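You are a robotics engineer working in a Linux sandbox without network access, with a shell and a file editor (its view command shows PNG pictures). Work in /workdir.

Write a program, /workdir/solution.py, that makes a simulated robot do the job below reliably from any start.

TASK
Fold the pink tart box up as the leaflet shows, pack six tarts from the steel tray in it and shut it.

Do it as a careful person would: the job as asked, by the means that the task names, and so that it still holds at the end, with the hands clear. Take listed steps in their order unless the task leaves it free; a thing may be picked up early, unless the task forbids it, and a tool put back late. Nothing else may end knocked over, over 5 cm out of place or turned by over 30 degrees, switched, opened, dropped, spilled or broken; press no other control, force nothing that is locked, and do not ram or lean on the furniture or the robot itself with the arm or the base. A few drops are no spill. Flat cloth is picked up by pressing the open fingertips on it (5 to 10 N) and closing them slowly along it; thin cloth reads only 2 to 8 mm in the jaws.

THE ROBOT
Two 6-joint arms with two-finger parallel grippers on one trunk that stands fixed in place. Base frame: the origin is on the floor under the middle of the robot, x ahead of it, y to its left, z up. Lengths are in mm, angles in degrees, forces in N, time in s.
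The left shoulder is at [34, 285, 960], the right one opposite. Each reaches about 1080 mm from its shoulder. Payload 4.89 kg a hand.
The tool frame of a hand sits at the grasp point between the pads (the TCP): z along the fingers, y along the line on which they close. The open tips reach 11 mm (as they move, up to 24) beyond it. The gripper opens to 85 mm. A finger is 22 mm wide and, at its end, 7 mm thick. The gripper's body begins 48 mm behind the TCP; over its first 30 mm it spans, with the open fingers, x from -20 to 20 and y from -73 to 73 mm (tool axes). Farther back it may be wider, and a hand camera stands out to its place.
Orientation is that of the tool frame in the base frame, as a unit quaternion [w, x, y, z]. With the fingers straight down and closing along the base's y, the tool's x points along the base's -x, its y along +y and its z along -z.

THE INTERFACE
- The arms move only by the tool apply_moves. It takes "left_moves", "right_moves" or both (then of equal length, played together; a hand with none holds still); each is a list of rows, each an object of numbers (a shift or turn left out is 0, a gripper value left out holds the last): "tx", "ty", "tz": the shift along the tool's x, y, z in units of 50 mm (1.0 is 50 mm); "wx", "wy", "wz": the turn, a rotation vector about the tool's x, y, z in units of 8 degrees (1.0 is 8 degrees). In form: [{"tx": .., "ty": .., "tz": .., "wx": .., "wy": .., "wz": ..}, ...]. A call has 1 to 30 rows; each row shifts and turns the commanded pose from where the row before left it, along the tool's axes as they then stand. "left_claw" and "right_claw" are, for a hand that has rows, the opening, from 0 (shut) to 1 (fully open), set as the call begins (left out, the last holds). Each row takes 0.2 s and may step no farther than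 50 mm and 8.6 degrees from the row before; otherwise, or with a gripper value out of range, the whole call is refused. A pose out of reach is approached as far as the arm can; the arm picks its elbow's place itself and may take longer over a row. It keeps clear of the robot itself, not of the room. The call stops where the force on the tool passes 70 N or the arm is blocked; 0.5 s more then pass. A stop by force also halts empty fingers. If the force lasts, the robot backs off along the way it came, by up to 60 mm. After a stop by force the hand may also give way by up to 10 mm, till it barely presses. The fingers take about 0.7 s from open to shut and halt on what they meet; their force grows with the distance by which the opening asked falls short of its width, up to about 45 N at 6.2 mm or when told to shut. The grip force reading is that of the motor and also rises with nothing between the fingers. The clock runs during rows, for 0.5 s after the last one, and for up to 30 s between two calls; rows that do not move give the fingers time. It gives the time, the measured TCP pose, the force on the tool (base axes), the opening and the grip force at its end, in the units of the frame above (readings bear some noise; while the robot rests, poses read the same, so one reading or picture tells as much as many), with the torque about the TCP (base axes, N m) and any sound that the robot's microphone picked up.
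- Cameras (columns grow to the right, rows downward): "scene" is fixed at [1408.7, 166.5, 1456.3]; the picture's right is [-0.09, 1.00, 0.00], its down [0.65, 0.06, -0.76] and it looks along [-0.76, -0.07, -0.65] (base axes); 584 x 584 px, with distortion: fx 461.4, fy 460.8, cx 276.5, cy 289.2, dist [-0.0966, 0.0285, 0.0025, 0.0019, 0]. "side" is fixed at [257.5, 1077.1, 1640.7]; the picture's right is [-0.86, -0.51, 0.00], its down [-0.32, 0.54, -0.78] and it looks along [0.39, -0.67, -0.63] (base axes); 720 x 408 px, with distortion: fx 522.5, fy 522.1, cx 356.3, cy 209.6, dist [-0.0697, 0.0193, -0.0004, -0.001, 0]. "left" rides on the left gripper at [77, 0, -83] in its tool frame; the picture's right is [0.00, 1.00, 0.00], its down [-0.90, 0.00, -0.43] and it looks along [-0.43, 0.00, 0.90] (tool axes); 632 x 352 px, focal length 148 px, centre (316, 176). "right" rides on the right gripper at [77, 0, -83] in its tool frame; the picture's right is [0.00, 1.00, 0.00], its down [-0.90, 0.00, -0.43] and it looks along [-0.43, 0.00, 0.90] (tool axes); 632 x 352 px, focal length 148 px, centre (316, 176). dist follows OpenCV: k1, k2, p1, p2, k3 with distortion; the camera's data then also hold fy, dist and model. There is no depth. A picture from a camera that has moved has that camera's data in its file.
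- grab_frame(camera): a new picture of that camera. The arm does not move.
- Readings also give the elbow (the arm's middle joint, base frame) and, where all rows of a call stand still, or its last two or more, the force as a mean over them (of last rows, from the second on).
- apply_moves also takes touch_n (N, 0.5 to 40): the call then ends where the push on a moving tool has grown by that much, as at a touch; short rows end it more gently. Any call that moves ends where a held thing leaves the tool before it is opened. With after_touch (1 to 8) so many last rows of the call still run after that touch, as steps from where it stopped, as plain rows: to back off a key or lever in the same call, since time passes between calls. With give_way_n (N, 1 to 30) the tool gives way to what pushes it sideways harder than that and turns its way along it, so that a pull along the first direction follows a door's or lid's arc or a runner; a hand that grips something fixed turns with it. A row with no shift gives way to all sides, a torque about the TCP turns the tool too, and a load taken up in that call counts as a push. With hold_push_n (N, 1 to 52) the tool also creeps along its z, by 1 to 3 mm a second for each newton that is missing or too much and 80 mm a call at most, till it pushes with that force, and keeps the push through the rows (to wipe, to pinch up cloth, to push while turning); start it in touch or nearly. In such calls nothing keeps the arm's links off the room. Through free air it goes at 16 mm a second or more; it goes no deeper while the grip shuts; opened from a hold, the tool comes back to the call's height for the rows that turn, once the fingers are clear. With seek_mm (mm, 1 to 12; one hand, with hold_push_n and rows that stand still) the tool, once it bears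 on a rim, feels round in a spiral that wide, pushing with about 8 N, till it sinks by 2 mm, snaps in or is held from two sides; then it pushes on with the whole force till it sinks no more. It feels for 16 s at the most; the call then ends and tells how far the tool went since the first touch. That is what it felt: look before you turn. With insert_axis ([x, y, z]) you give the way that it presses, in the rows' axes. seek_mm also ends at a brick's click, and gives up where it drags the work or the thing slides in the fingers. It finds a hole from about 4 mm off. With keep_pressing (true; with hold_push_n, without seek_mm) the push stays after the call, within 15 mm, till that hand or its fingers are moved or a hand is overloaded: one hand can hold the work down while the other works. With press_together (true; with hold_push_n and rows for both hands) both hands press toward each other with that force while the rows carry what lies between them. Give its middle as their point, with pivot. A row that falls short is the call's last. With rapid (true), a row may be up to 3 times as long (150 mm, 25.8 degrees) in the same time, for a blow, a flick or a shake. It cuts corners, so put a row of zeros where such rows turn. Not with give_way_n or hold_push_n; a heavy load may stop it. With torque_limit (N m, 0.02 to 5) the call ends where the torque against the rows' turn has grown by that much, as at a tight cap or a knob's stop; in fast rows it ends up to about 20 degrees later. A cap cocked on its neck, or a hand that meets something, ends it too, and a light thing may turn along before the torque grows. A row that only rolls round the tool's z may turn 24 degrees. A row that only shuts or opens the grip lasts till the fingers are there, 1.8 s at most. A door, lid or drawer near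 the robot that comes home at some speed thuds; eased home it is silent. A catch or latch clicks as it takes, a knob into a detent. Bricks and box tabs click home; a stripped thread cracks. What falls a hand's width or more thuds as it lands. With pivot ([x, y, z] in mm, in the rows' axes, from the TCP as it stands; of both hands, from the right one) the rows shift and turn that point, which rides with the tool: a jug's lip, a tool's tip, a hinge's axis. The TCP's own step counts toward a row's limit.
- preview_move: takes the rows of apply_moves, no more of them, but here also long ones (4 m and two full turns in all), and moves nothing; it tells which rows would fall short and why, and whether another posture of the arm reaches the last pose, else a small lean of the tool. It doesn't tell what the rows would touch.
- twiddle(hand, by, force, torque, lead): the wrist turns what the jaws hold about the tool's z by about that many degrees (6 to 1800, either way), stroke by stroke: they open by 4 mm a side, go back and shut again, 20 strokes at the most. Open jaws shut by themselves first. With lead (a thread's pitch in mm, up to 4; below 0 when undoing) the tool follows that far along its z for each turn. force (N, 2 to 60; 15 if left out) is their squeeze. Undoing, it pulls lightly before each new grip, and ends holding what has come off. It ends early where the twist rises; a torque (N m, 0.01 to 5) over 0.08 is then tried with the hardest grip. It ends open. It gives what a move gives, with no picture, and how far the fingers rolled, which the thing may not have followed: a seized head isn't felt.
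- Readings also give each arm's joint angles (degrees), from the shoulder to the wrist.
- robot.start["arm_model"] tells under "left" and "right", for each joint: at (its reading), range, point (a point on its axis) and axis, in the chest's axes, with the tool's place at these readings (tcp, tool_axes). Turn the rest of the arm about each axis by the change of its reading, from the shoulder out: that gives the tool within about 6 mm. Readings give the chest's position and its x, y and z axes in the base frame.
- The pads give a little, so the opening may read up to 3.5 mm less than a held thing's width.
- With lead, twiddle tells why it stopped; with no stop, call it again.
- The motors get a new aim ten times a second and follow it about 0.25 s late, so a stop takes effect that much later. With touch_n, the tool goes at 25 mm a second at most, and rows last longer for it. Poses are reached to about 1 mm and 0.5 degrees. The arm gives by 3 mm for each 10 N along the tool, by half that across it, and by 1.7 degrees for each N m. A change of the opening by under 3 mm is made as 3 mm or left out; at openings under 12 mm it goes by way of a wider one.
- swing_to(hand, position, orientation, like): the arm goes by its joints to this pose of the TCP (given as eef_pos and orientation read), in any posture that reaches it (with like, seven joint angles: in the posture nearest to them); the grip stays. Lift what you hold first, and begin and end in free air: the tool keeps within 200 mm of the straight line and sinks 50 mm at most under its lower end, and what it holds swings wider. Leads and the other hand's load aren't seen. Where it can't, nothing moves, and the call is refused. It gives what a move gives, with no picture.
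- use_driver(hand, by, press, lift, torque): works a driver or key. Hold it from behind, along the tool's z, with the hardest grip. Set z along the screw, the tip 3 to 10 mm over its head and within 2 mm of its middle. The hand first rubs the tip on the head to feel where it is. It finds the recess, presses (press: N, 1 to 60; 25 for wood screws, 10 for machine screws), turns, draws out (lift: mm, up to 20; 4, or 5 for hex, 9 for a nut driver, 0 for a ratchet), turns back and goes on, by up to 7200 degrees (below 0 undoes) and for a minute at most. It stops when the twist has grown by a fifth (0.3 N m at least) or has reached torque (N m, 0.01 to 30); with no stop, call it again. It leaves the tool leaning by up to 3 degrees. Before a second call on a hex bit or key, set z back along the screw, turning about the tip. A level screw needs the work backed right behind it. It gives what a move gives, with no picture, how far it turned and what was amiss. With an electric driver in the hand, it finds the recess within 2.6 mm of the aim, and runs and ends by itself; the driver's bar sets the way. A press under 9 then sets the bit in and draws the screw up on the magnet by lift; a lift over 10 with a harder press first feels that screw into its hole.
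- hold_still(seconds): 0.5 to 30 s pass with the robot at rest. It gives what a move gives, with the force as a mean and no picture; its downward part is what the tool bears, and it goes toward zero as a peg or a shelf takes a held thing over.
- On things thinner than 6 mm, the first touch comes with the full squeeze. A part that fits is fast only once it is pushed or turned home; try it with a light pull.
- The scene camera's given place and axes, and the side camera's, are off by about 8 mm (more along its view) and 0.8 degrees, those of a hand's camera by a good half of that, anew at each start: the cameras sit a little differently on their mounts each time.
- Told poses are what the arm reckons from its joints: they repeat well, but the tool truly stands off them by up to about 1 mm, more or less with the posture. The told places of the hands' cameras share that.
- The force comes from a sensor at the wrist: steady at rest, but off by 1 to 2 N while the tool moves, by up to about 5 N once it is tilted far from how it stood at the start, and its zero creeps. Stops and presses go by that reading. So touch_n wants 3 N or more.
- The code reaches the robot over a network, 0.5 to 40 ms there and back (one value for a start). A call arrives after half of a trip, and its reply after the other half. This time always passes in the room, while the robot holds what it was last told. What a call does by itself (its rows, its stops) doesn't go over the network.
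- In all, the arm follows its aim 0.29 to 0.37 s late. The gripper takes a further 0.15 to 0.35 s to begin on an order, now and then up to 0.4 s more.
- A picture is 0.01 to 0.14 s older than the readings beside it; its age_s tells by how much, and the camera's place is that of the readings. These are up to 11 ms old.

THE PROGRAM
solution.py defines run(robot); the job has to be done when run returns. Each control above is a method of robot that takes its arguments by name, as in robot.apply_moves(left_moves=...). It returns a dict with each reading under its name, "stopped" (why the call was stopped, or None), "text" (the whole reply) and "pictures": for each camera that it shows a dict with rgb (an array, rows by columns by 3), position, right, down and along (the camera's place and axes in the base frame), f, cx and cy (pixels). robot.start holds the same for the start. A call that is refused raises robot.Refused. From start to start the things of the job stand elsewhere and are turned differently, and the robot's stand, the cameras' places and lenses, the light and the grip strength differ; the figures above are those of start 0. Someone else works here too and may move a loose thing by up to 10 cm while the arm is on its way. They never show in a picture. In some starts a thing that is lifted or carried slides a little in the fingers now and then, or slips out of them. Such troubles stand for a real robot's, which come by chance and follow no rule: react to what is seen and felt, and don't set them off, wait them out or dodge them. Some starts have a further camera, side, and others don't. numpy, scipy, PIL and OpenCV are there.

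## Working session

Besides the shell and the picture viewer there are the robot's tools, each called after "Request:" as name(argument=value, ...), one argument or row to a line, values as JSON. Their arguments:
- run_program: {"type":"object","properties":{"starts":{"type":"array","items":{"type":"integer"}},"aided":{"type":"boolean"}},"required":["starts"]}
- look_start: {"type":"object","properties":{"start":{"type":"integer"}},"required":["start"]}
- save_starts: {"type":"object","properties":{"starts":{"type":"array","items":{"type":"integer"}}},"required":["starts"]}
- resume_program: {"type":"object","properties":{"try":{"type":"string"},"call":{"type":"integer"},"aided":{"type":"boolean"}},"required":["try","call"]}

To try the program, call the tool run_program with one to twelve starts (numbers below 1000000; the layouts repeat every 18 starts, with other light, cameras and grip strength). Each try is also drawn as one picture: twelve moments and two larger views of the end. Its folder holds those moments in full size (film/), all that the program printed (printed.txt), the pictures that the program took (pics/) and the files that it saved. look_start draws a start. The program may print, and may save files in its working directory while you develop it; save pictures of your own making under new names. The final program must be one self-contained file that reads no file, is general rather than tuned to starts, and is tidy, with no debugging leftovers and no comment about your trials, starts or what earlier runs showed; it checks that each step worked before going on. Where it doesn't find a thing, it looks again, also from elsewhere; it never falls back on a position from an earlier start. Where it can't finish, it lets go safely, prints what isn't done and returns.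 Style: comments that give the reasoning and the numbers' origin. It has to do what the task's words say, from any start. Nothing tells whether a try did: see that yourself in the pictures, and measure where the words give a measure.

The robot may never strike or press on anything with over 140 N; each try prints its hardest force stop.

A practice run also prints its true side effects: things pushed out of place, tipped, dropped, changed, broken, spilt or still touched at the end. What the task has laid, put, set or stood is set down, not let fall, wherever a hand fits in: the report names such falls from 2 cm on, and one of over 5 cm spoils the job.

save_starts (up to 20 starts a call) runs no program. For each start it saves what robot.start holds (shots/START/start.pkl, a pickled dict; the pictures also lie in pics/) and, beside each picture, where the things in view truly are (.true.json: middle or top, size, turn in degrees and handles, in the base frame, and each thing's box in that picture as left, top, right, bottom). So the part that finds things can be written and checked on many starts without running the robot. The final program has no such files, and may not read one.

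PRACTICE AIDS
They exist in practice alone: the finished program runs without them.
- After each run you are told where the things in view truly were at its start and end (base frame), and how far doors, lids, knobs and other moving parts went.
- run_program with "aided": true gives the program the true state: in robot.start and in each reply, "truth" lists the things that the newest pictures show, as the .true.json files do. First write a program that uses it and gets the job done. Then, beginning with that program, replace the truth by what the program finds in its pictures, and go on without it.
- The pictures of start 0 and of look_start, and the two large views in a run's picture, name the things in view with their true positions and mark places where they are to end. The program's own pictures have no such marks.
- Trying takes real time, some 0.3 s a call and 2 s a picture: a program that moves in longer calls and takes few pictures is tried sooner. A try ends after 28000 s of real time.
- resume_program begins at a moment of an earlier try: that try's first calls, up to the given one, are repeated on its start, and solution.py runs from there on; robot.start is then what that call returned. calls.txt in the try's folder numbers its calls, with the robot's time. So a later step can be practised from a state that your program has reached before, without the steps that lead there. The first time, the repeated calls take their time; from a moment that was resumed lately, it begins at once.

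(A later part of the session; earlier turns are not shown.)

Request:
run_program(
  starts=[118,119,120,121,122,123,124,125,126,127,128,129],
)

```text
start 118: the program ran to its end; ended at 603 s after 343 calls; force stops 0; side effects: none; picture: runs/073_start118/film.png
truly, at the start (base frame, mm): pink tart box middle [770.0, 184.0, 741.0], turned 7.0 degrees; tart middle [870.0, -203.0, 754.0], turned 91.0 degrees; pink tart box inside top [770.0, 185.0, 742.0], turned 7.0 degrees; tart middle [797.0, -174.0, 754.0], turned 137.0 degrees; tart middle [693.0, -219.0, 754.0], turned 160.0 degrees; tart middle [840.0, -278.0, 754.0], turned 68.0 degrees; tart middle [767.0, -248.0, 754.0], turned 114.0 degrees; tart middle [723.0, -145.0, 754.0], turned -177.0 degrees; steel tray middle [782.0, -211.0, 746.0], turned 68.0 degrees; pink tart box left side middle [643.0, 167.0, 741.0], turned to 0.0 degrees (shut 90.0, open 0.0); pink tart box left front ear middle [657.0, 66.0, 741.0], turned to -0.0 degrees (shut 90.0, open 0.0); pink tart box left back ear middle [631.0, 268.0, 741.0], turned to 0.0 degrees (shut 90.0, open 0.0); pink tart box front wall middle [783.0, 82.0, 741.0], turned to -0.0 degrees (shut 90.0, open 0.0); pink tart box wall top middle [787.0, 53.0, 741.0], turned to -0.0 degrees (shut 90.0, open 0.0); pink tart box inner wall middle [790.0, 25.0, 741.0], turned to 0.0 degrees (shut 90.0, open 0.0); pink tart box back wall middle [757.0, 285.0, 741.0], turned to -0.0 degrees (shut 90.0, open 0.0)
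truly, at the end (base frame, mm): pink tart box middle [694.0, 56.0, 741.0], turned -1.0 degrees; tart middle [752.0, 87.0, 753.0], turned 91.0 degrees; pink tart box inside top [694.0, 57.0, 742.0], turned -1.0 degrees; tart middle [694.0, 87.0, 753.0], turned 68.0 degrees; tart middle [752.0, 33.0, 753.0], turned 137.0 degrees; tart middle [695.0, 34.0, 753.0], turned 114.0 degrees; tart middle [639.0, 89.0, 753.0], turned -177.0 degrees; tart middle [637.0, 32.0, 753.0], turned 160.0 degrees; pink tart box wall top middle [694.0, -17.0, 794.0], turned to 92.7 degrees (shut 90.0, open 0.0); pink tart box lid middle [694.0, 62.0, 794.0], turned to 92.0 degrees (shut 90.0, open 0.0); pink tart box lid flap middle [694.0, -10.0, 772.0], turned to 87.7 degrees (shut 90.0, open 0.0); pink tart box inner wall middle [694.0, -14.0, 768.0], turned to 86.5 degrees (shut 90.0, open 0.0); pink tart box front wall middle [694.0, -20.0, 768.0], turned to 89.5 degrees (shut 90.0, open 0.0); pink tart box right front ear middle [766.0, -18.0, 767.0], turned to 89.6 degrees (shut 90.0, open 0.0); pink tart box left front ear middle [622.0, -16.0, 767.0], turned to 89.6 degrees (shut 90.0, open 0.0); pink tart box right lid wing middle [790.0, 58.0, 774.0], turned to 93.7 degrees (shut 90.0, open 0.0)
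truly, parts that move: pink tart box left side turns from 90 (shut) to 0 (open) degrees: 0 at the start, -0.2 to 163.7 on the way, 90 at the end; pink tart box left front ear turns from 90 (shut) to 0 (open) degrees: -0 at the start, -79.8 to 165.6 on the way, 89.6 at the end; pink tart box left back ear turns from 90 (shut) to 0 (open) degrees: 0 at the start, -79.8 to 167 on the way, 89.5 at the end; pink tart box front wall turns from 90 (shut) to 0 (open) degrees: -0 at the start, -0.1 to 90.1 on the way, 89.5 at the end; pink tart box wall top turns from 90 (shut) to 0 (open) degrees: -0 at the start, -0 to 126.6 on the way, 92.7 at the end; pink tart box inner wall turns from 90 (shut) to 0 (open) degrees: 0 at the start, 0 to 106.7 on the way, 86.5 at the end; pink tart box back wall turns from 90 (shut) to 0 (open) degrees: -0 at the start, -1.6 to 90.5 on the way, 87.6 at the end; pink tart box right front ear turns from 90 (shut) to 0 (open) degrees: -0 at the start, -79.2 to 165.6 on the way, 89.6 at the end
The box is folded, packed with six tarts and shut.

start 119: the program ran to its end; ended at 630 s after 359 calls; force stops 0; side effects: none; picture: runs/073_start119/film.png
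truly, at the start (base frame, mm): pink tart box middle [670.0, 113.0, 741.0], turned 32.0 degrees; tart middle [764.0, -316.0, 754.0], turned 85.0 degrees; pink tart box inside top [669.0, 115.0, 742.0], turned 32.0 degrees; tart middle [625.0, -241.0, 754.0], turned 177.0 degrees; tart middle [656.0, -349.0, 754.0], turned 108.0 degrees; tart middle [725.0, -387.0, 754.0], turned 62.0 degrees; tart middle [694.0, -279.0, 754.0], turned 131.0 degrees; tart middle [586.0, -312.0, 754.0], turned 154.0 degrees; pink tart box left side middle [562.0, 45.0, 741.0], turned to 0.0 degrees (shut 90.0, open 0.0); pink tart box left back ear middle [508.0, 131.0, 741.0], turned to 0.0 degrees (shut 90.0, open 0.0); pink tart box back wall middle [615.0, 200.0, 741.0], turned to -0.0 degrees (shut 90.0, open 0.0); pink tart box left front ear middle [617.0, -41.0, 741.0], turned to -0.0 degrees (shut 90.0, open 0.0); pink tart box left lid wing middle [462.0, 222.0, 741.0], turned to 0.0 degrees (shut 90.0, open 0.0); pink tart box front wall middle [725.0, 27.0, 741.0], turned to -0.0 degrees (shut 90.0, open 0.0); pink tart box lid middle [563.0, 282.0, 741.0], turned to -0.0 degrees (shut 90.0, open 0.0); pink tart box wall top middle [740.0, 3.0, 741.0], turned to -0.0 degrees (shut 90.0, open 0.0)
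truly, at the end (base frame, mm): pink tart box middle [595.0, 60.0, 741.0], turned 0.0 degrees; tart middle [651.0, 92.0, 753.0], turned 85.0 degrees; pink tart box inside top [595.0, 61.0, 742.0], turned 0.0 degrees; tart middle [594.0, 91.0, 753.0], turned 61.0 degrees; tart middle [652.0, 38.0, 753.0], turned 130.0 degrees; tart middle [594.0, 37.0, 753.0], turned 107.0 degrees; tart middle [539.0, 90.0, 753.0], turned 176.0 degrees; tart middle [539.0, 36.0, 753.0], turned 153.0 degrees; pink tart box wall top middle [595.0, -13.0, 794.0], turned to 95.1 degrees (shut 90.0, open 0.0); pink tart box lid middle [595.0, 66.0, 794.0], turned to 92.1 degrees (shut 90.0, open 0.0); pink tart box lid flap middle [595.0, -6.0, 772.0], turned to 87.7 degrees (shut 90.0, open 0.0); pink tart box inner wall middle [595.0, -10.0, 767.0], turned to 84.1 degrees (shut 90.0, open 0.0); pink tart box front wall middle [595.0, -16.0, 768.0], turned to 89.5 degrees (shut 90.0, open 0.0); pink tart box left front ear middle [523.0, -13.0, 767.0], turned to 89.6 degrees (shut 90.0, open 0.0); pink tart box right front ear middle [667.0, -13.0, 767.0], turned to 89.6 degrees (shut 90.0, open 0.0); pink tart box left lid wing middle [499.0, 63.0, 774.0], turned to 93.6 degrees (shut 90.0, open 0.0)
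truly, parts that move: pink tart box left side turns from 90 (shut) to 0 (open) degrees: 0 at the start, -0.9 to 163.9 on the way, 90 at the end; pink tart box left back ear turns from 90 (shut) to 0 (open) degrees: 0 at the start, -79.8 to 168.1 on the way, 89.5 at the end; pink tart box back wall turns from 90 (shut) to 0 (open) degrees: -0 at the start, -0.1 to 90.5 on the way, 87.6 at the end; pink tart box left front ear turns from 90 (shut) to 0 (open) degrees: -0 at the start, -79.8 to 164.9 on the way, 89.6 at the end; pink tart box left lid wing turns from 90 (shut) to 0 (open) degrees: 0 at the start, -1.4 to 172 on the way, 93.6 at the end; pink tart box front wall turns from 90 (shut) to 0 (open) degrees: -0 at the start, -0.1 to 90.5 on the way, 89.5 at the end; pink tart box lid turns from 90 (shut) to 0 (open) degrees: -0 at the start, -0 to 92.1 on the way, 92.1 at the end; pink tart box wall top turns from 90 (shut) to 0 (open) degrees: -0 at the start, -0 to 132.5 on the way, 95.1 at the end
The box is folded, packed with six tarts and shut.

start 120: the program ran to its end; ended at 607 s after 346 calls; force stops 0; side effects: none; picture: runs/073_start120/film.png
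truly, at the start (base frame, mm): pink tart box middle [774.0, 215.0, 741.0], turned 15.0 degrees; tart middle [707.0, -159.0, 754.0], turned -71.0 degrees; pink tart box inside top [773.0, 217.0, 742.0], turned 15.0 degrees; tart middle [856.0, -107.0, 754.0], turned 21.0 degrees; tart middle [808.0, -208.0, 754.0], turned -2.0 degrees; tart middle [882.0, -183.0, 754.0], turned 44.0 degrees; tart middle [781.0, -133.0, 754.0], turned -25.0 degrees; tart middle [733.0, -234.0, 754.0], turned -48.0 degrees; pink tart box left back ear middle [624.0, 280.0, 741.0], turned to 0.0 degrees (shut 90.0, open 0.0); pink tart box left side middle [651.0, 182.0, 741.0], turned to 0.0 degrees (shut 90.0, open 0.0); pink tart box left lid wing middle [607.0, 380.0, 741.0], turned to 0.0 degrees (shut 90.0, open 0.0); pink tart box left front ear middle [678.0, 84.0, 741.0], turned to -0.0 degrees (shut 90.0, open 0.0); pink tart box back wall middle [747.0, 314.0, 741.0], turned to -0.0 degrees (shut 90.0, open 0.0); pink tart box lid middle [722.0, 408.0, 741.0], turned to 0.0 degrees (shut 90.0, open 0.0); steel tray middle [794.0, -171.0, 746.0], turned -71.0 degrees; pink tart box front wall middle [801.0, 117.0, 741.0], turned to -0.0 degrees (shut 90.0, open 0.0)
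truly, at the end (base frame, mm): pink tart box middle [694.0, 57.0, 741.0], turned 0.0 degrees; tart middle [751.0, 88.0, 753.0], turned 44.0 degrees; pink tart box inside top [694.0, 59.0, 742.0], turned 0.0 degrees; tart middle [694.0, 88.0, 753.0], turned 21.0 degrees; tart middle [750.0, 34.0, 753.0], turned -2.0 degrees; tart middle [694.0, 35.0, 753.0], turned -25.0 degrees; tart middle [638.0, 89.0, 753.0], turned -48.0 degrees; tart middle [638.0, 35.0, 753.0], turned -71.0 degrees; pink tart box wall top middle [694.0, -16.0, 794.0], turned to 91.9 degrees (shut 90.0, open 0.0); pink tart box lid middle [695.0, 64.0, 794.0], turned to 92.2 degrees (shut 90.0, open 0.0); pink tart box lid flap middle [694.0, -9.0, 772.0], turned to 87.6 degrees (shut 90.0, open 0.0); pink tart box inner wall middle [694.0, -13.0, 768.0], turned to 87.3 degrees (shut 90.0, open 0.0); pink tart box front wall middle [694.0, -19.0, 768.0], turned to 89.5 degrees (shut 90.0, open 0.0); pink tart box left front ear middle [622.0, -15.0, 767.0], turned to 89.6 degrees (shut 90.0, open 0.0); pink tart box right front ear middle [766.0, -16.0, 767.0], turned to 89.6 degrees (shut 90.0, open 0.0); pink tart box left lid wing middle [598.0, 61.0, 774.0], turned to 93.5 degrees (shut 90.0, open 0.0)
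truly, parts that move: pink tart box left back ear turns from 90 (shut) to 0 (open) degrees: 0 at the start, -79.8 to 166.8 on the way, 89.5 at the end; pink tart box left side turns from 90 (shut) to 0 (open) degrees: 0 at the start, -0.9 to 163.7 on the way, 90 at the end; pink tart box left lid wing turns from 90 (shut) to 0 (open) degrees: 0 at the start, -1.5 to 172 on the way, 93.5 at the end; pink tart box left front ear turns from 90 (shut) to 0 (open) degrees: -0 at the start, -79.8 to 167.8 on the way, 89.6 at the end; pink tart box back wall turns from 90 (shut) to 0 (open) degrees: -0 at the start, -0.2 to 90.5 on the way, 87.7 at the end; pink tart box lid turns from 90 (shut) to 0 (open) degrees: 0 at the start, -0.3 to 92.2 on the way, 92.2 at the end; pink tart box front wall turns from 90 (shut) to 0 (open) degrees: -0 at the start, -0.1 to 90.5 on the way, 89.5 at the end; pink tart box inner wall turns from 90 (shut) to 0 (open) degrees: -0 at the start, -0 to 106.8 on the way, 87.3 at the end
The box is folded, packed with six tarts and shut.

start 121: the program ran to its end; ended at 633 s after 360 calls; force stops 0; side effects: none; picture: runs/073_start121/film.png
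truly, at the start (base frame, mm): pink tart box middle [659.0, 216.0, 741.0], turned -12.0 degrees; tart middle [784.0, -193.0, 754.0], turned -12.0 degrees; pink tart box inside top [659.0, 217.0, 742.0], turned -12.0 degrees; tart middle [631.0, -155.0, 754.0], turned -104.0 degrees; tart middle [688.0, -252.0, 754.0], turned -35.0 degrees; tart middle [765.0, -270.0, 754.0], turned 11.0 degrees; tart middle [708.0, -174.0, 754.0], turned -58.0 degrees; tart middle [612.0, -233.0, 754.0], turned -81.0 degrees; pink tart box left front ear middle [514.0, 141.0, 741.0], turned to -0.0 degrees (shut 90.0, open 0.0); pink tart box front wall middle [639.0, 116.0, 741.0], turned to -0.0 degrees (shut 90.0, open 0.0); pink tart box wall top middle [633.0, 88.0, 741.0], turned to -0.0 degrees (shut 90.0, open 0.0); pink tart box inner wall middle [627.0, 59.0, 741.0], turned to -0.0 degrees (shut 90.0, open 0.0); pink tart box left side middle [534.0, 241.0, 741.0], turned to 0.0 degrees (shut 90.0, open 0.0); steel tray middle [698.0, -213.0, 746.0], turned -104.0 degrees; pink tart box right front ear middle [764.0, 91.0, 741.0], turned to -0.0 degrees (shut 90.0, open 0.0); pink tart box left back ear middle [554.0, 341.0, 741.0], turned to 0.0 degrees (shut 90.0, open 0.0)
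truly, at the end (base frame, mm): pink tart box middle [594.0, 59.0, 741.0], turned 0.0 degrees; tart middle [648.0, 92.0, 753.0], turned -11.0 degrees; pink tart box inside top [594.0, 61.0, 742.0], turned 0.0 degrees; tart middle [594.0, 91.0, 753.0], turned 12.0 degrees; tart middle [649.0, 38.0, 753.0], turned -57.0 degrees; tart middle [595.0, 39.0, 753.0], turned -34.0 degrees; tart middle [536.0, 90.0, 753.0], turned -103.0 degrees; tart middle [536.0, 37.0, 753.0], turned -80.0 degrees; pink tart box wall top middle [594.0, -14.0, 794.0], turned to 90.8 degrees (shut 90.0, open 0.0); pink tart box lid middle [594.0, 66.0, 794.0], turned to 92.0 degrees (shut 90.0, open 0.0); pink tart box lid flap middle [594.0, -6.0, 773.0], turned to 87.7 degrees (shut 90.0, open 0.0); pink tart box inner wall middle [594.0, -10.0, 768.0], turned to 88.4 degrees (shut 90.0, open 0.0); pink tart box front wall middle [594.0, -17.0, 768.0], turned to 89.5 degrees (shut 90.0, open 0.0); pink tart box left front ear middle [522.0, -14.0, 767.0], turned to 89.6 degrees (shut 90.0, open 0.0); pink tart box right front ear middle [666.0, -13.0, 767.0], turned to 89.6 degrees (shut 90.0, open 0.0); pink tart box left lid wing middle [498.0, 62.0, 774.0], turned to 93.8 degrees (shut 90.0, open 0.0)
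truly, parts that move: pink tart box left front ear turns from 90 (shut) to 0 (open) degrees: -0 at the start, -79.8 to 166.3 on the way, 89.6 at the end; pink tart box front wall turns from 90 (shut) to 0 (open) degrees: -0 at the start, -0.1 to 90 on the way, 89.5 at the end; pink tart box wall top turns from 90 (shut) to 0 (open) degrees: -0 at the start, -0 to 133.5 on the way, 90.8 at the end; pink tart box inner wall turns from 90 (shut) to 0 (open) degrees: -0 at the start, -0 to 106.8 on the way, 88.4 at the end; pink tart box left side turns from 90 (shut) to 0 (open) degrees: 0 at the start, -1.6 to 164.1 on the way, 90.1 at the end; pink tart box right front ear turns from 90 (shut) to 0 (open) degrees: -0 at the start, -79.8 to 165.4 on the way, 89.6 at the end; pink tart box left back ear turns from 90 (shut) to 0 (open) degrees: 0 at the start, -79.8 to 165.7 on the way, 89.5 at the end; pink tart box lid turns from 90 (shut) to 0 (open) degrees: 0 at the start, -0.2 to 92.1 on the way, 92 at the end
The box is folded, packed with six tarts and shut.

start 122: the program ran to its end; ended at 632 s after 348 calls; force stops 0; side effects: none; picture: runs/073_start122/film.png
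truly, at the start (base frame, mm): pink tart box middle [812.0, 78.0, 741.0], turned -6.0 degrees; tart middle [945.0, -288.0, 754.0], turned -135.0 degrees; pink tart box inside top [813.0, 80.0, 742.0], turned -6.0 degrees; tart middle [866.0, -207.0, 754.0], turned -158.0 degrees; tart middle [946.0, -209.0, 754.0], turned 179.0 degrees; tart middle [944.0, -367.0, 754.0], turned -89.0 degrees; tart middle [864.0, -365.0, 754.0], turned -66.0 degrees; tart middle [865.0, -286.0, 754.0], turned -112.0 degrees; pink tart box left side middle [685.0, 91.0, 741.0], turned to 0.0 degrees (shut 90.0, open 0.0); pink tart box left back ear middle [695.0, 192.0, 741.0], turned to 0.0 degrees (shut 90.0, open 0.0); pink tart box left front ear middle [676.0, -11.0, 741.0], turned to -0.0 degrees (shut 90.0, open 0.0); pink tart box left lid wing middle [715.0, 292.0, 741.0], turned to 0.0 degrees (shut 90.0, open 0.0); pink tart box back wall middle [822.0, 180.0, 741.0], turned to -0.0 degrees (shut 90.0, open 0.0); pink tart box front wall middle [803.0, -23.0, 741.0], turned to -0.0 degrees (shut 90.0, open 0.0); pink tart box lid middle [832.0, 277.0, 741.0], turned to 0.0 degrees (shut 90.0, open 0.0); pink tart box wall top middle [800.0, -52.0, 741.0], turned to -0.0 degrees (shut 90.0, open 0.0)
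truly, at the end (base frame, mm): pink tart box middle [746.0, 56.0, 741.0], turned 0.0 degrees; tart middle [802.0, 87.0, 753.0], turned 179.0 degrees; pink tart box inside top [746.0, 58.0, 742.0], turned 0.0 degrees; tart middle [746.0, 87.0, 753.0], turned -134.0 degrees; tart middle [802.0, 34.0, 753.0], turned -89.0 degrees; tart middle [746.0, 32.0, 753.0], turned -158.0 degrees; tart middle [690.0, 86.0, 753.0], turned -113.0 degrees; tart middle [690.0, 33.0, 753.0], turned -66.0 degrees; pink tart box wall top middle [747.0, -17.0, 794.0], turned to 87.3 degrees (shut 90.0, open 0.0); pink tart box lid middle [746.0, 63.0, 794.0], turned to 92.2 degrees (shut 90.0, open 0.0); pink tart box lid flap middle [747.0, -10.0, 772.0], turned to 87.6 degrees (shut 90.0, open 0.0); pink tart box inner wall middle [747.0, -14.0, 768.0], turned to 91.9 degrees (shut 90.0, open 0.0); pink tart box front wall middle [747.0, -20.0, 768.0], turned to 89.5 degrees (shut 90.0, open 0.0); pink tart box left front ear middle [675.0, -17.0, 767.0], turned to 89.6 degrees (shut 90.0, open 0.0); pink tart box right front ear middle [818.0, -17.0, 767.0], turned to 89.6 degrees (shut 90.0, open 0.0); pink tart box left lid wing middle [650.0, 59.0, 774.0], turned to 93.7 degrees (shut 90.0, open 0.0)
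truly, parts that move: pink tart box left side turns from 90 (shut) to 0 (open) degrees: 0 at the start, -1.2 to 163.4 on the way, 90.2 at the end; pink tart box left back ear turns from 90 (shut) to 0 (open) degrees: 0 at the start, -79.8 to 166.6 on the way, 89.5 at the end; pink tart box left front ear turns from 90 (shut) to 0 (open) degrees: -0 at the start, -79.8 to 166.6 on the way, 89.6 at the end; pink tart box left lid wing turns from 90 (shut) to 0 (open) degrees: 0 at the start, -1.4 to 172 on the way, 93.7 at the end; pink tart box back wall turns from 90 (shut) to 0 (open) degrees: -0 at the start, -0.1 to 90.5 on the way, 87.7 at the end; pink tart box front wall turns from 90 (shut) to 0 (open) degrees: -0 at the start, -0.1 to 90.4 on the way, 89.5 at the end; pink tart box lid turns from 90 (shut) to 0 (open) degrees: 0 at the start, -0.1 to 92.2 on the way, 92.2 at the end; pink tart box wall top turns from 90 (shut) to 0 (open) degrees: -0 at the start, -0 to 129.8 on the way, 87.3 at the end
The box is folded, packed with six tarts and shut.

start 123: the program ran to its end; ended at 667 s after 380 calls; force stops 0; side effects: none; picture: runs/073_start123/film.png
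truly, at the start (base frame, mm): pink tart box middle [820.0, 205.0, 741.0], turned 19.0 degrees; tart middle [989.0, -107.0, 754.0], turned -5.0 degrees; pink tart box inside top [820.0, 206.0, 742.0], turned 19.0 degrees; tart middle [979.0, -186.0, 754.0], turned 18.0 degrees; tart middle [822.0, -166.0, 754.0], turned -74.0 degrees; tart middle [833.0, -86.0, 754.0], turned -97.0 degrees; tart middle [901.0, -176.0, 754.0], turned -28.0 degrees; tart middle [911.0, -97.0, 754.0], turned -51.0 degrees; pink tart box left back ear middle [667.0, 259.0, 741.0], turned to 0.0 degrees (shut 90.0, open 0.0); pink tart box left lid wing middle [643.0, 359.0, 741.0], turned to 0.0 degrees (shut 90.0, open 0.0); pink tart box left side middle [699.0, 163.0, 741.0], turned to 0.0 degrees (shut 90.0, open 0.0); pink tart box back wall middle [787.0, 301.0, 741.0], turned to -0.0 degrees (shut 90.0, open 0.0); pink tart box lid middle [756.0, 393.0, 741.0], turned to 0.0 degrees (shut 90.0, open 0.0); pink tart box left front ear middle [733.0, 67.0, 741.0], turned to -0.0 degrees (shut 90.0, open 0.0); pink tart box lid flap middle [725.0, 482.0, 741.0], turned to 0.0 degrees (shut 90.0, open 0.0); pink tart box front wall middle [853.0, 108.0, 741.0], turned to -0.0 degrees (shut 90.0, open 0.0)
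truly, at the end (base frame, mm): pink tart box middle [746.0, 88.0, 741.0], turned 0.0 degrees; tart middle [800.0, 117.0, 753.0], turned -5.0 degrees; pink tart box inside top [746.0, 89.0, 742.0], turned 0.0 degrees; tart middle [745.0, 117.0, 753.0], turned 17.0 degrees; tart middle [801.0, 64.0, 753.0], turned -55.0 degrees; tart middle [744.0, 64.0, 753.0], turned -29.0 degrees; tart middle [690.0, 119.0, 753.0], turned -98.0 degrees; pink tart box wall top middle [745.0, 15.0, 794.0], turned to 94.9 degrees (shut 90.0, open 0.0); pink tart box lid middle [746.0, 94.0, 794.0], turned to 92.4 degrees (shut 90.0, open 0.0); pink tart box lid flap middle [745.0, 22.0, 771.0], turned to 87.4 degrees (shut 90.0, open 0.0); pink tart box inner wall middle [745.0, 18.0, 767.0], turned to 84.3 degrees (shut 90.0, open 0.0); pink tart box front wall middle [745.0, 12.0, 768.0], turned to 89.5 degrees (shut 90.0, open 0.0); pink tart box left front ear middle [673.0, 15.0, 767.0], turned to 89.6 degrees (shut 90.0, open 0.0); pink tart box right front ear middle [817.0, 14.0, 767.0], turned to 89.6 degrees (shut 90.0, open 0.0); pink tart box left lid wing middle [650.0, 91.0, 773.0], turned to 93.7 degrees (shut 90.0, open 0.0); pink tart box right lid wing middle [842.0, 90.0, 773.0], turned to 93.9 degrees (shut 90.0, open 0.0)
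truly, parts that move: pink tart box left back ear turns from 90 (shut) to 0 (open) degrees: 0 at the start, -79.8 to 167 on the way, 89.5 at the end; pink tart box left lid wing turns from 90 (shut) to 0 (open) degrees: 0 at the start, -1.4 to 172 on the way, 93.7 at the end; pink tart box left side turns from 90 (shut) to 0 (open) degrees: 0 at the start, 0 to 163.7 on the way, 90.1 at the end; pink tart box back wall turns from 90 (shut) to 0 (open) degrees: -0 at the start, -1.1 to 90.5 on the way, 87.7 at the end; pink tart box lid turns from 90 (shut) to 0 (open) degrees: 0 at the start, -0.1 to 92.4 on the way, 92.4 at the end; pink tart box left front ear turns from 90 (shut) to 0 (open) degrees: -0 at the start, -79.8 to 165.5 on the way, 89.6 at the end; pink tart box lid flap turns from 90 (shut) to 0 (open) degrees: 0 at the start, 0 to 135.2 on the way, 87.4 at the end; pink tart box front wall turns from 90 (shut) to 0 (open) degrees: -0 at the start, -0.1 to 90.1 on the way, 89.5 at the end
Trouble: the tart has slipped out of the fingers.
The box is folded, packed with six tarts and shut.

start 124: the program ran to its end; ended at 623 s after 346 calls; force stops 0; side effects: none; picture: runs/073_start124/film.png
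truly, at the start (base frame, mm): pink tart box middle [777.0, 62.0, 741.0], turned -6.0 degrees; tart middle [795.0, -395.0, 754.0], turned 20.0 degrees; pink tart box inside top [777.0, 63.0, 742.0], turned -6.0 degrees; tart middle [843.0, -293.0, 754.0], turned 89.0 degrees; tart middle [740.0, -247.0, 754.0], turned 112.0 degrees; tart middle [768.0, -321.0, 754.0], turned 66.0 degrees; tart middle [815.0, -219.0, 754.0], turned 135.0 degrees; tart middle [870.0, -367.0, 754.0], turned 43.0 degrees; pink tart box left side middle [650.0, 75.0, 741.0], turned to 0.0 degrees (shut 90.0, open 0.0); pink tart box left back ear middle [661.0, 176.0, 741.0], turned to 0.0 degrees (shut 90.0, open 0.0); pink tart box left front ear middle [639.0, -26.0, 741.0], turned to -0.0 degrees (shut 90.0, open 0.0); steel tray middle [805.0, -307.0, 746.0], turned 20.0 degrees; pink tart box left lid wing middle [681.0, 276.0, 741.0], turned to 0.0 degrees (shut 90.0, open 0.0); pink tart box back wall middle [787.0, 163.0, 741.0], turned to -0.0 degrees (shut 90.0, open 0.0); pink tart box front wall middle [766.0, -40.0, 741.0], turned to -0.0 degrees (shut 90.0, open 0.0); pink tart box wall top middle [763.0, -69.0, 741.0], turned to -0.0 degrees (shut 90.0, open 0.0)
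truly, at the end (base frame, mm): pink tart box middle [700.0, 54.0, 741.0], turned 1.0 degrees; tart middle [757.0, 87.0, 753.0], turned 43.0 degrees; pink tart box inside top [700.0, 56.0, 742.0], turned 1.0 degrees; tart middle [698.0, 85.0, 753.0], turned 90.0 degrees; tart middle [757.0, 33.0, 753.0], turned 136.0 degrees; tart middle [701.0, 30.0, 753.0], turned 21.0 degrees; tart middle [644.0, 83.0, 753.0], turned 66.0 degrees; tart middle [644.0, 29.0, 753.0], turned 112.0 degrees; pink tart box wall top middle [701.0, -19.0, 794.0], turned to 88.0 degrees (shut 90.0, open 0.0); pink tart box lid middle [700.0, 61.0, 793.0], turned to 92.6 degrees (shut 90.0, open 0.0); pink tart box lid flap middle [701.0, -11.0, 771.0], turned to 87.2 degrees (shut 90.0, open 0.0); pink tart box inner wall middle [701.0, -15.0, 768.0], turned to 91.2 degrees (shut 90.0, open 0.0); pink tart box front wall middle [701.0, -21.0, 768.0], turned to 89.5 degrees (shut 90.0, open 0.0); pink tart box left front ear middle [629.0, -20.0, 767.0], turned to 89.6 degrees (shut 90.0, open 0.0); pink tart box right front ear middle [773.0, -17.0, 767.0], turned to 89.6 degrees (shut 90.0, open 0.0); pink tart box left lid wing middle [604.0, 56.0, 773.0], turned to 93.3 degrees (shut 90.0, open 0.0)
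truly, parts that move: pink tart box left side turns from 90 (shut) to 0 (open) degrees: 0 at the start, -1.5 to 163.5 on the way, 90 at the end; pink tart box left back ear turns from 90 (shut) to 0 (open) degrees: 0 at the start, -79.8 to 168.1 on the way, 89.5 at the end; pink tart box left front ear turns from 90 (shut) to 0 (open) degrees: -0 at the start, -79.5 to 167 on the way, 89.6 at the end; pink tart box left lid wing turns from 90 (shut) to 0 (open) degrees: 0 at the start, 0 to 172 on the way, 93.3 at the end; pink tart box back wall turns from 90 (shut) to 0 (open) degrees: -0 at the start, -0.1 to 90.5 on the way, 87.7 at the end; pink tart box front wall turns from 90 (shut) to 0 (open) degrees: -0 at the start, -0.1 to 90 on the way, 89.5 at the end; pink tart box wall top turns from 90 (shut) to 0 (open) degrees: -0 at the start, -0 to 125.6 on the way, 88 at the end; pink tart box inner wall turns from 90 (shut) to 0 (open) degrees: -0 at the start, -0 to 107.2 on the way, 91.2 at the end
The box is folded, packed with six tarts and shut.

start 125: the program ran to its end; ended at 642 s after 362 calls; force stops 0; side effects: none; picture: runs/073_start125/film.png
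truly, at the start (base frame, mm): pink tart box middle [735.0, 244.0, 741.0], turned 11.0 degrees; tart middle [723.0, -173.0, 754.0], turned -170.0 degrees; pink tart box inside top [734.0, 246.0, 742.0], turned 11.0 degrees; tart middle [769.0, -109.0, 754.0], turned 144.0 degrees; tart middle [658.0, -126.0, 754.0], turned -147.0 degrees; tart middle [611.0, -189.0, 754.0], turned -101.0 degrees; tart middle [676.0, -237.0, 754.0], turned -124.0 degrees; tart middle [705.0, -62.0, 754.0], turned 167.0 degrees; steel tray middle [690.0, -149.0, 746.0], turned 144.0 degrees; pink tart box left side middle [609.0, 221.0, 741.0], turned to 0.0 degrees (shut 90.0, open 0.0); pink tart box left front ear middle [628.0, 121.0, 741.0], turned to -0.0 degrees (shut 90.0, open 0.0); pink tart box left back ear middle [591.0, 320.0, 741.0], turned to 0.0 degrees (shut 90.0, open 0.0); pink tart box front wall middle [754.0, 144.0, 741.0], turned to -0.0 degrees (shut 90.0, open 0.0); pink tart box wall top middle [759.0, 116.0, 741.0], turned to -0.0 degrees (shut 90.0, open 0.0); pink tart box inner wall middle [764.0, 87.0, 741.0], turned to -0.0 degrees (shut 90.0, open 0.0); pink tart box back wall middle [716.0, 345.0, 741.0], turned to -0.0 degrees (shut 90.0, open 0.0)
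truly, at the end (base frame, mm): pink tart box middle [645.0, 109.0, 741.0], turned 0.0 degrees; tart middle [703.0, 142.0, 753.0], turned 101.0 degrees; pink tart box inside top [645.0, 110.0, 742.0], turned 0.0 degrees; tart middle [645.0, 141.0, 753.0], turned 167.0 degrees; tart middle [701.0, 87.0, 753.0], turned -169.0 degrees; tart middle [646.0, 85.0, 753.0], turned -147.0 degrees; tart middle [588.0, 140.0, 753.0], turned -124.0 degrees; tart middle [590.0, 86.0, 753.0], turned -101.0 degrees; pink tart box wall top middle [645.0, 36.0, 794.0], turned to 94.7 degrees (shut 90.0, open 0.0); pink tart box lid middle [645.0, 115.0, 794.0], turned to 92.3 degrees (shut 90.0, open 0.0); pink tart box lid flap middle [645.0, 43.0, 772.0], turned to 87.5 degrees (shut 90.0, open 0.0); pink tart box inner wall middle [645.0, 39.0, 767.0], turned to 84.5 degrees (shut 90.0, open 0.0); pink tart box front wall middle [645.0, 33.0, 768.0], turned to 89.5 degrees (shut 90.0, open 0.0); pink tart box left front ear middle [573.0, 36.0, 767.0], turned to 89.6 degrees (shut 90.0, open 0.0); pink tart box right front ear middle [717.0, 36.0, 767.0], turned to 89.6 degrees (shut 90.0, open 0.0); pink tart box left lid wing middle [549.0, 111.0, 774.0], turned to 93.8 degrees (shut 90.0, open 0.0)
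truly, parts that move: pink tart box left side turns from 90 (shut) to 0 (open) degrees: 0 at the start, -1.9 to 163.8 on the way, 89.9 at the end; pink tart box left front ear turns from 90 (shut) to 0 (open) degrees: -0 at the start, -79.8 to 164.6 on the way, 89.6 at the end; pink tart box left back ear turns from 90 (shut) to 0 (open) degrees: 0 at the start, -79.8 to 166.3 on the way, 89.5 at the end; pink tart box front wall turns from 90 (shut) to 0 (open) degrees: -0 at the start, -0.1 to 90 on the way, 89.5 at the end; pink tart box wall top turns from 90 (shut) to 0 (open) degrees: -0 at the start, -0 to 129.6 on the way, 94.7 at the end; pink tart box inner wall turns from 90 (shut) to 0 (open) degrees: -0 at the start, -0 to 107 on the way, 84.5 at the end; pink tart box back wall turns from 90 (shut) to 0 (open) degrees: -0 at the start, -3 to 90.5 on the way, 87.7 at the end; pink tart box right front ear turns from 90 (shut) to 0 (open) degrees: -0 at the start, -79.4 to 167.4 on the way, 89.6 at the end
Trouble: the tart is no longer there.
The box is folded, packed with six tarts and shut.

start 126: the program ran to its end; ended at 659 s after 364 calls; force stops 0; side effects: none; picture: runs/073_start126/film.png
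truly, at the start (base frame, mm): pink tart box middle [727.0, 247.0, 741.0], turned -20.0 degrees; tart middle [800.0, -111.0, 754.0], turned 104.0 degrees; pink tart box inside top [727.0, 248.0, 742.0], turned -20.0 degrees; tart middle [770.0, -266.0, 754.0], turned 12.0 degrees; tart middle [692.0, -251.0, 754.0], turned -11.0 degrees; tart middle [706.0, -174.0, 754.0], turned 35.0 degrees; tart middle [785.0, -188.0, 754.0], turned 58.0 degrees; tart middle [721.0, -96.0, 754.0], turned 81.0 degrees; pink tart box left front ear middle [572.0, 194.0, 741.0], turned to -0.0 degrees (shut 90.0, open 0.0); pink tart box left side middle [607.0, 290.0, 741.0], turned to 0.0 degrees (shut 90.0, open 0.0); pink tart box front wall middle [692.0, 151.0, 741.0], turned to -0.0 degrees (shut 90.0, open 0.0); pink tart box wall top middle [682.0, 123.0, 741.0], turned to -0.0 degrees (shut 90.0, open 0.0); steel tray middle [746.0, -181.0, 746.0], turned -11.0 degrees; pink tart box inner wall middle [672.0, 96.0, 741.0], turned to -0.0 degrees (shut 90.0, open 0.0); pink tart box left back ear middle [642.0, 385.0, 741.0], turned to 0.0 degrees (shut 90.0, open 0.0); pink tart box back wall middle [762.0, 342.0, 741.0], turned to -0.0 degrees (shut 90.0, open 0.0)
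truly, at the end (base frame, mm): pink tart box middle [646.0, 79.0, 741.0], turned 0.0 degrees; tart middle [701.0, 110.0, 753.0], turned 103.0 degrees; pink tart box inside top [646.0, 80.0, 742.0], turned 0.0 degrees; tart middle [646.0, 111.0, 753.0], turned 57.0 degrees; tart middle [703.0, 57.0, 753.0], turned 81.0 degrees; tart middle [647.0, 57.0, 753.0], turned 11.0 degrees; tart middle [592.0, 111.0, 753.0], turned 35.0 degrees; tart middle [591.0, 57.0, 753.0], turned -11.0 degrees; pink tart box wall top middle [646.0, 6.0, 794.0], turned to 94.8 degrees (shut 90.0, open 0.0); pink tart box lid middle [646.0, 85.0, 794.0], turned to 91.8 degrees (shut 90.0, open 0.0); pink tart box lid flap middle [646.0, 13.0, 773.0], turned to 87.9 degrees (shut 90.0, open 0.0); pink tart box inner wall middle [646.0, 9.0, 767.0], turned to 84.3 degrees (shut 90.0, open 0.0); pink tart box front wall middle [646.0, 3.0, 768.0], turned to 89.5 degrees (shut 90.0, open 0.0); pink tart box left front ear middle [574.0, 6.0, 767.0], turned to 89.6 degrees (shut 90.0, open 0.0); pink tart box right front ear middle [718.0, 6.0, 767.0], turned to 89.6 degrees (shut 90.0, open 0.0); pink tart box right lid wing middle [742.0, 82.0, 774.0], turned to 94.1 degrees (shut 90.0, open 0.0)
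truly, parts that move: pink tart box left front ear turns from 90 (shut) to 0 (open) degrees: -0 at the start, -79.8 to 165.1 on the way, 89.6 at the end; pink tart box left side turns from 90 (shut) to 0 (open) degrees: 0 at the start, -1 to 163.9 on the way, 90.1 at the end; pink tart box front wall turns from 90 (shut) to 0 (open) degrees: -0 at the start, -0.1 to 90.3 on the way, 89.5 at the end; pink tart box wall top turns from 90 (shut) to 0 (open) degrees: -0 at the start, -0 to 131.3 on the way, 94.8 at the end; pink tart box inner wall turns from 90 (shut) to 0 (open) degrees: -0 at the start, -0 to 106.5 on the way, 84.3 at the end; pink tart box left back ear turns from 90 (shut) to 0 (open) degrees: 0 at the start, -79.8 to 167 on the way, 89.5 at the end; pink tart box back wall turns from 90 (shut) to 0 (open) degrees: -0 at the start, -1.3 to 90.5 on the way, 87.6 at the end; pink tart box right front ear turns from 90 (shut) to 0 (open) degrees: -0 at the start, -79.8 to 166.5 on the way, 89.6 at the end
The box is folded, packed with six tarts and shut.

start 127: the program ran to its end; ended at 606 s after 344 calls; force stops 0; side effects: none; picture: runs/073_start127/film.png
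truly, at the start (base frame, mm): pink tart box middle [757.0, 133.0, 741.0], turned 3.0 degrees; tart middle [691.0, -231.0, 754.0], turned -112.0 degrees; pink tart box inside top [757.0, 134.0, 742.0], turned 3.0 degrees; tart middle [803.0, -237.0, 754.0], turned 179.0 degrees; tart middle [862.0, -183.0, 754.0], turned 133.0 degrees; tart middle [749.0, -178.0, 754.0], turned -158.0 degrees; tart middle [745.0, -290.0, 754.0], turned -135.0 degrees; tart middle [807.0, -124.0, 754.0], turned 156.0 degrees; pink tart box left back ear middle [624.0, 227.0, 741.0], turned to 0.0 degrees (shut 90.0, open 0.0); pink tart box left side middle [629.0, 126.0, 741.0], turned to 0.0 degrees (shut 90.0, open 0.0); pink tart box left lid wing middle [628.0, 329.0, 741.0], turned to 0.0 degrees (shut 90.0, open 0.0); pink tart box left front ear middle [635.0, 24.0, 741.0], turned to -0.0 degrees (shut 90.0, open 0.0); pink tart box back wall middle [751.0, 234.0, 741.0], turned to -0.0 degrees (shut 90.0, open 0.0); pink tart box lid middle [746.0, 332.0, 741.0], turned to 0.0 degrees (shut 90.0, open 0.0); pink tart box front wall middle [762.0, 31.0, 741.0], turned to -0.0 degrees (shut 90.0, open 0.0); pink tart box wall top middle [764.0, 2.0, 741.0], turned to -0.0 degrees (shut 90.0, open 0.0)
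truly, at the end (base frame, mm): pink tart box middle [695.0, 57.0, 741.0], turned 0.0 degrees; tart middle [752.0, 90.0, 753.0], turned 133.0 degrees; pink tart box inside top [695.0, 59.0, 742.0], turned 0.0 degrees; tart middle [696.0, 89.0, 753.0], turned 155.0 degrees; tart middle [751.0, 35.0, 753.0], turned 178.0 degrees; tart middle [694.0, 35.0, 753.0], turned -158.0 degrees; tart middle [640.0, 35.0, 753.0], turned -112.0 degrees; pink tart box wall top middle [695.0, -16.0, 794.0], turned to 93.7 degrees (shut 90.0, open 0.0); pink tart box lid middle [695.0, 64.0, 794.0], turned to 92.0 degrees (shut 90.0, open 0.0); pink tart box lid flap middle [695.0, -9.0, 773.0], turned to 87.7 degrees (shut 90.0, open 0.0); pink tart box inner wall middle [695.0, -12.0, 768.0], turned to 85.5 degrees (shut 90.0, open 0.0); pink tart box front wall middle [695.0, -19.0, 768.0], turned to 89.5 degrees (shut 90.0, open 0.0); pink tart box left front ear middle [623.0, -16.0, 767.0], turned to 89.6 degrees (shut 90.0, open 0.0); pink tart box right front ear middle [767.0, -16.0, 767.0], turned to 89.6 degrees (shut 90.0, open 0.0); pink tart box left lid wing middle [599.0, 60.0, 774.0], turned to 93.5 degrees (shut 90.0, open 0.0); pink tart box right lid wing middle [791.0, 60.0, 774.0], turned to 93.8 degrees (shut 90.0, open 0.0)
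truly, parts that move: pink tart box left back ear turns from 90 (shut) to 0 (open) degrees: 0 at the start, -79.8 to 166.3 on the way, 89.5 at the end; pink tart box left side turns from 90 (shut) to 0 (open) degrees: 0 at the start, -1.2 to 163.7 on the way, 90.1 at the end; pink tart box left lid wing turns from 90 (shut) to 0 (open) degrees: 0 at the start, -1.5 to 172 on the way, 93.5 at the end; pink tart box left front ear turns from 90 (shut) to 0 (open) degrees: -0 at the start, -79.8 to 164.5 on the way, 89.6 at the end; pink tart box back wall turns from 90 (shut) to 0 (open) degrees: -0 at the start, -0.1 to 90.5 on the way, 87.6 at the end; pink tart box lid turns from 90 (shut) to 0 (open) degrees: 0 at the start, -0.1 to 92.1 on the way, 92 at the end; pink tart box front wall turns from 90 (shut) to 0 (open) degrees: -0 at the start, -0.1 to 90.4 on the way, 89.5 at the end; pink tart box wall top turns from 90 (shut) to 0 (open) degrees: -0 at the start, -0 to 127.6 on the way, 93.7 at the end
The box is folded, packed with six tarts and shut.

start 128: the program ran to its end; ended at 645 s after 361 calls; force stops 0; side effects: none; picture: runs/073_start128/film.png
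truly, at the start (base frame, mm): pink tart box middle [714.0, 113.0, 741.0], turned 18.0 degrees; tart middle [783.0, -249.0, 754.0], turned 111.0 degrees; pink tart box inside top [713.0, 114.0, 742.0], turned 18.0 degrees; tart middle [623.0, -323.0, 754.0], turned 180.0 degrees; tart middle [701.0, -326.0, 754.0], turned 134.0 degrees; tart middle [780.0, -328.0, 754.0], turned 88.0 degrees; tart middle [704.0, -246.0, 754.0], turned 157.0 degrees; tart middle [625.0, -243.0, 754.0], turned -157.0 degrees; pink tart box left side middle [592.0, 74.0, 741.0], turned to 0.0 degrees (shut 90.0, open 0.0); pink tart box left front ear middle [623.0, -23.0, 741.0], turned to -0.0 degrees (shut 90.0, open 0.0); pink tart box front wall middle [745.0, 15.0, 741.0], turned to -0.0 degrees (shut 90.0, open 0.0); pink tart box wall top middle [753.0, -12.0, 741.0], turned to -0.0 degrees (shut 90.0, open 0.0); pink tart box left back ear middle [561.0, 170.0, 741.0], turned to 0.0 degrees (shut 90.0, open 0.0); pink tart box back wall middle [683.0, 210.0, 741.0], turned to -0.0 degrees (shut 90.0, open 0.0); pink tart box inner wall middle [762.0, -40.0, 741.0], turned to -0.0 degrees (shut 90.0, open 0.0); pink tart box right side middle [835.0, 151.0, 741.0], turned to 0.0 degrees (shut 90.0, open 0.0)
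truly, at the end (base frame, mm): pink tart box middle [644.0, 56.0, 741.0], turned 1.0 degrees; tart middle [698.0, 87.0, 753.0], turned 111.0 degrees; pink tart box inside top [644.0, 58.0, 742.0], turned 1.0 degrees; tart middle [644.0, 90.0, 753.0], turned 84.0 degrees; tart middle [699.0, 35.0, 753.0], turned 157.0 degrees; tart middle [644.0, 35.0, 753.0], turned 133.0 degrees; tart middle [587.0, 87.0, 753.0], turned -157.0 degrees; tart middle [589.0, 32.0, 753.0], turned -180.0 degrees; pink tart box wall top middle [645.0, -17.0, 794.0], turned to 95.1 degrees (shut 90.0, open 0.0); pink tart box lid middle [644.0, 63.0, 794.0], turned to 92.0 degrees (shut 90.0, open 0.0); pink tart box lid flap middle [645.0, -9.0, 773.0], turned to 87.7 degrees (shut 90.0, open 0.0); pink tart box inner wall middle [645.0, -13.0, 767.0], turned to 84.1 degrees (shut 90.0, open 0.0); pink tart box front wall middle [645.0, -20.0, 768.0], turned to 89.5 degrees (shut 90.0, open 0.0); pink tart box left front ear middle [573.0, -17.0, 767.0], turned to 89.6 degrees (shut 90.0, open 0.0); pink tart box right front ear middle [717.0, -16.0, 767.0], turned to 89.6 degrees (shut 90.0, open 0.0); pink tart box left lid wing middle [549.0, 58.0, 774.0], turned to 93.8 degrees (shut 90.0, open 0.0)
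truly, parts that move: pink tart box left side turns from 90 (shut) to 0 (open) degrees: 0 at the start, -1.7 to 163.9 on the way, 89.9 at the end; pink tart box left front ear turns from 90 (shut) to 0 (open) degrees: -0 at the start, -79.8 to 165.1 on the way, 89.6 at the end; pink tart box front wall turns from 90 (shut) to 0 (open) degrees: -0 at the start, -0.1 to 90 on the way, 89.5 at the end; pink tart box wall top turns from 90 (shut) to 0 (open) degrees: -0 at the start, -0 to 133.5 on the way, 95.1 at the end; pink tart box left back ear turns from 90 (shut) to 0 (open) degrees: 0 at the start, -79.8 to 166 on the way, 89.5 at the end; pink tart box back wall turns from 90 (shut) to 0 (open) degrees: -0 at the start, -0.1 to 90.5 on the way, 87.6 at the end; pink tart box inner wall turns from 90 (shut) to 0 (open) degrees: -0 at the start, -0 to 106.7 on the way, 84.1 at the end; pink tart box right side turns from 90 (shut) to 0 (open) degrees: 0 at the start, 0 to 163.6 on the way, 90.1 at the end
The box is folded, packed with six tarts and shut.

start 129: the program ran to its end; ended at 620 s after 343 calls; force stops 0; side effects: none; picture: runs/073_start129/film.png
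truly, at the start (base frame, mm): pink tart box middle [785.0, 90.0, 741.0], turned 6.0 degrees; tart middle [715.0, -335.0, 754.0], turned -143.0 degrees; pink tart box inside top [785.0, 91.0, 742.0], turned 6.0 degrees; tart middle [779.0, -290.0, 754.0], turned 171.0 degrees; tart middle [797.0, -179.0, 754.0], turned 148.0 degrees; tart middle [668.0, -270.0, 754.0], turned -120.0 degrees; tart middle [733.0, -224.0, 754.0], turned -166.0 degrees; tart middle [843.0, -244.0, 754.0], turned 125.0 degrees; pink tart box left side middle [658.0, 76.0, 741.0], turned to 0.0 degrees (shut 90.0, open 0.0); pink tart box left back ear middle [648.0, 177.0, 741.0], turned to 0.0 degrees (shut 90.0, open 0.0); pink tart box left front ear middle [670.0, -25.0, 741.0], turned to -0.0 degrees (shut 90.0, open 0.0); pink tart box left lid wing middle [647.0, 279.0, 741.0], turned to 0.0 degrees (shut 90.0, open 0.0); pink tart box back wall middle [774.0, 191.0, 741.0], turned to -0.0 degrees (shut 90.0, open 0.0); pink tart box front wall middle [796.0, -12.0, 741.0], turned to -0.0 degrees (shut 90.0, open 0.0); pink tart box wall top middle [799.0, -41.0, 741.0], turned to -0.0 degrees (shut 90.0, open 0.0); steel tray middle [756.0, -257.0, 746.0], turned 125.0 degrees
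truly, at the end (base frame, mm): pink tart box middle [696.0, 58.0, 741.0], turned 0.0 degrees; tart middle [751.0, 90.0, 753.0], turned 125.0 degrees; pink tart box inside top [696.0, 59.0, 742.0], turned 0.0 degrees; tart middle [697.0, 91.0, 753.0], turned 148.0 degrees; tart middle [752.0, 35.0, 753.0], turned 171.0 degrees; tart middle [697.0, 36.0, 753.0], turned -166.0 degrees; tart middle [641.0, 90.0, 753.0], turned -143.0 degrees; tart middle [641.0, 36.0, 753.0], turned -121.0 degrees; pink tart box wall top middle [696.0, -15.0, 794.0], turned to 89.6 degrees (shut 90.0, open 0.0); pink tart box lid middle [696.0, 64.0, 794.0], turned to 92.0 degrees (shut 90.0, open 0.0); pink tart box lid flap middle [696.0, -8.0, 773.0], turned to 87.8 degrees (shut 90.0, open 0.0); pink tart box inner wall middle [696.0, -12.0, 768.0], turned to 89.6 degrees (shut 90.0, open 0.0); pink tart box front wall middle [696.0, -18.0, 768.0], turned to 89.5 degrees (shut 90.0, open 0.0); pink tart box left front ear middle [625.0, -15.0, 767.0], turned to 89.6 degrees (shut 90.0, open 0.0); pink tart box right front ear middle [768.0, -15.0, 767.0], turned to 89.6 degrees (shut 90.0, open 0.0); pink tart box left lid wing middle [601.0, 61.0, 774.0], turned to 93.8 degrees (shut 90.0, open 0.0)
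truly, parts that move: pink tart box left side turns from 90 (shut) to 0 (open) degrees: 0 at the start, -1.2 to 163.9 on the way, 90.2 at the end; pink tart box left back ear turns from 90 (shut) to 0 (open) degrees: 0 at the start, -79.8 to 165.5 on the way, 89.5 at the end; pink tart box left front ear turns from 90 (shut) to 0 (open) degrees: -0 at the start, -79.8 to 165 on the way, 89.6 at the end; pink tart box left lid wing turns from 90 (shut) to 0 (open) degrees: 0 at the start, -0.8 to 172 on the way, 93.8 at the end; pink tart box back wall turns from 90 (shut) to 0 (open) degrees: -0 at the start, -0.1 to 90.5 on the way, 87.6 at the end; pink tart box front wall turns from 90 (shut) to 0 (open) degrees: -0 at the start, -0.1 to 89.9 on the way, 89.5 at the end; pink tart box wall top turns from 90 (shut) to 0 (open) degrees: -0 at the start, -0 to 129.3 on the way, 89.6 at the end; pink tart box inner wall turns from 90 (shut) to 0 (open) degrees: -0 at the start, -0 to 106.6 on the way, 89.6 at the end
Trouble: the tart is no longer there.
The box is folded, packed with six tarts and shut.
```

```bash
cd /workdir && cat chk.py && python3 chk.py 073; ls runs/073_start123 runs/073_start123/film; cmp solution.py final_v3.py && echo same
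```

```text
# chk.py RUN: the last look into the box and the two last looks at the shut box
import sys,glob,cv2,numpy as np
rows=[]
for d in sorted(glob.glob(f'runs/{sys.argv[1]}_*')):
    fs=sorted(f for f in glob.glob(d+'/pics/*right.png'))[-4:]
    ims=[cv2.imread(f)[30:290,140:540] for f in (fs[0],fs[2],fs[3])]
    cv2.putText(ims[0],d.split('_')[-1],(4,18),0,.6,(255,255,255),2); rows.append(np.hstack(ims))
cv2.imwrite('v/a.png',np.vstack(rows))
runs/073_start123:
calls.txt
film
film.png
pics
printed.txt
solution.py

runs/073_start123/film:
00_0s.png
01_28s.png
02_57s.png
03_96s.png
04_124s.png
05_159s.png
06_204s.png
07_259s.png
08_323s.png
09_443s.png
10_550s.png
11_667s.png
same
```

```bash
cd /workdir && python3 -c "
import cv2
a=cv2.imread('v/a.png');h=a.shape[0]//2
cv2.imwrite('v/a1.png',a[:h]);cv2.imwrite('v/a2.png',a[h:])"
```

```text
(no output)
```

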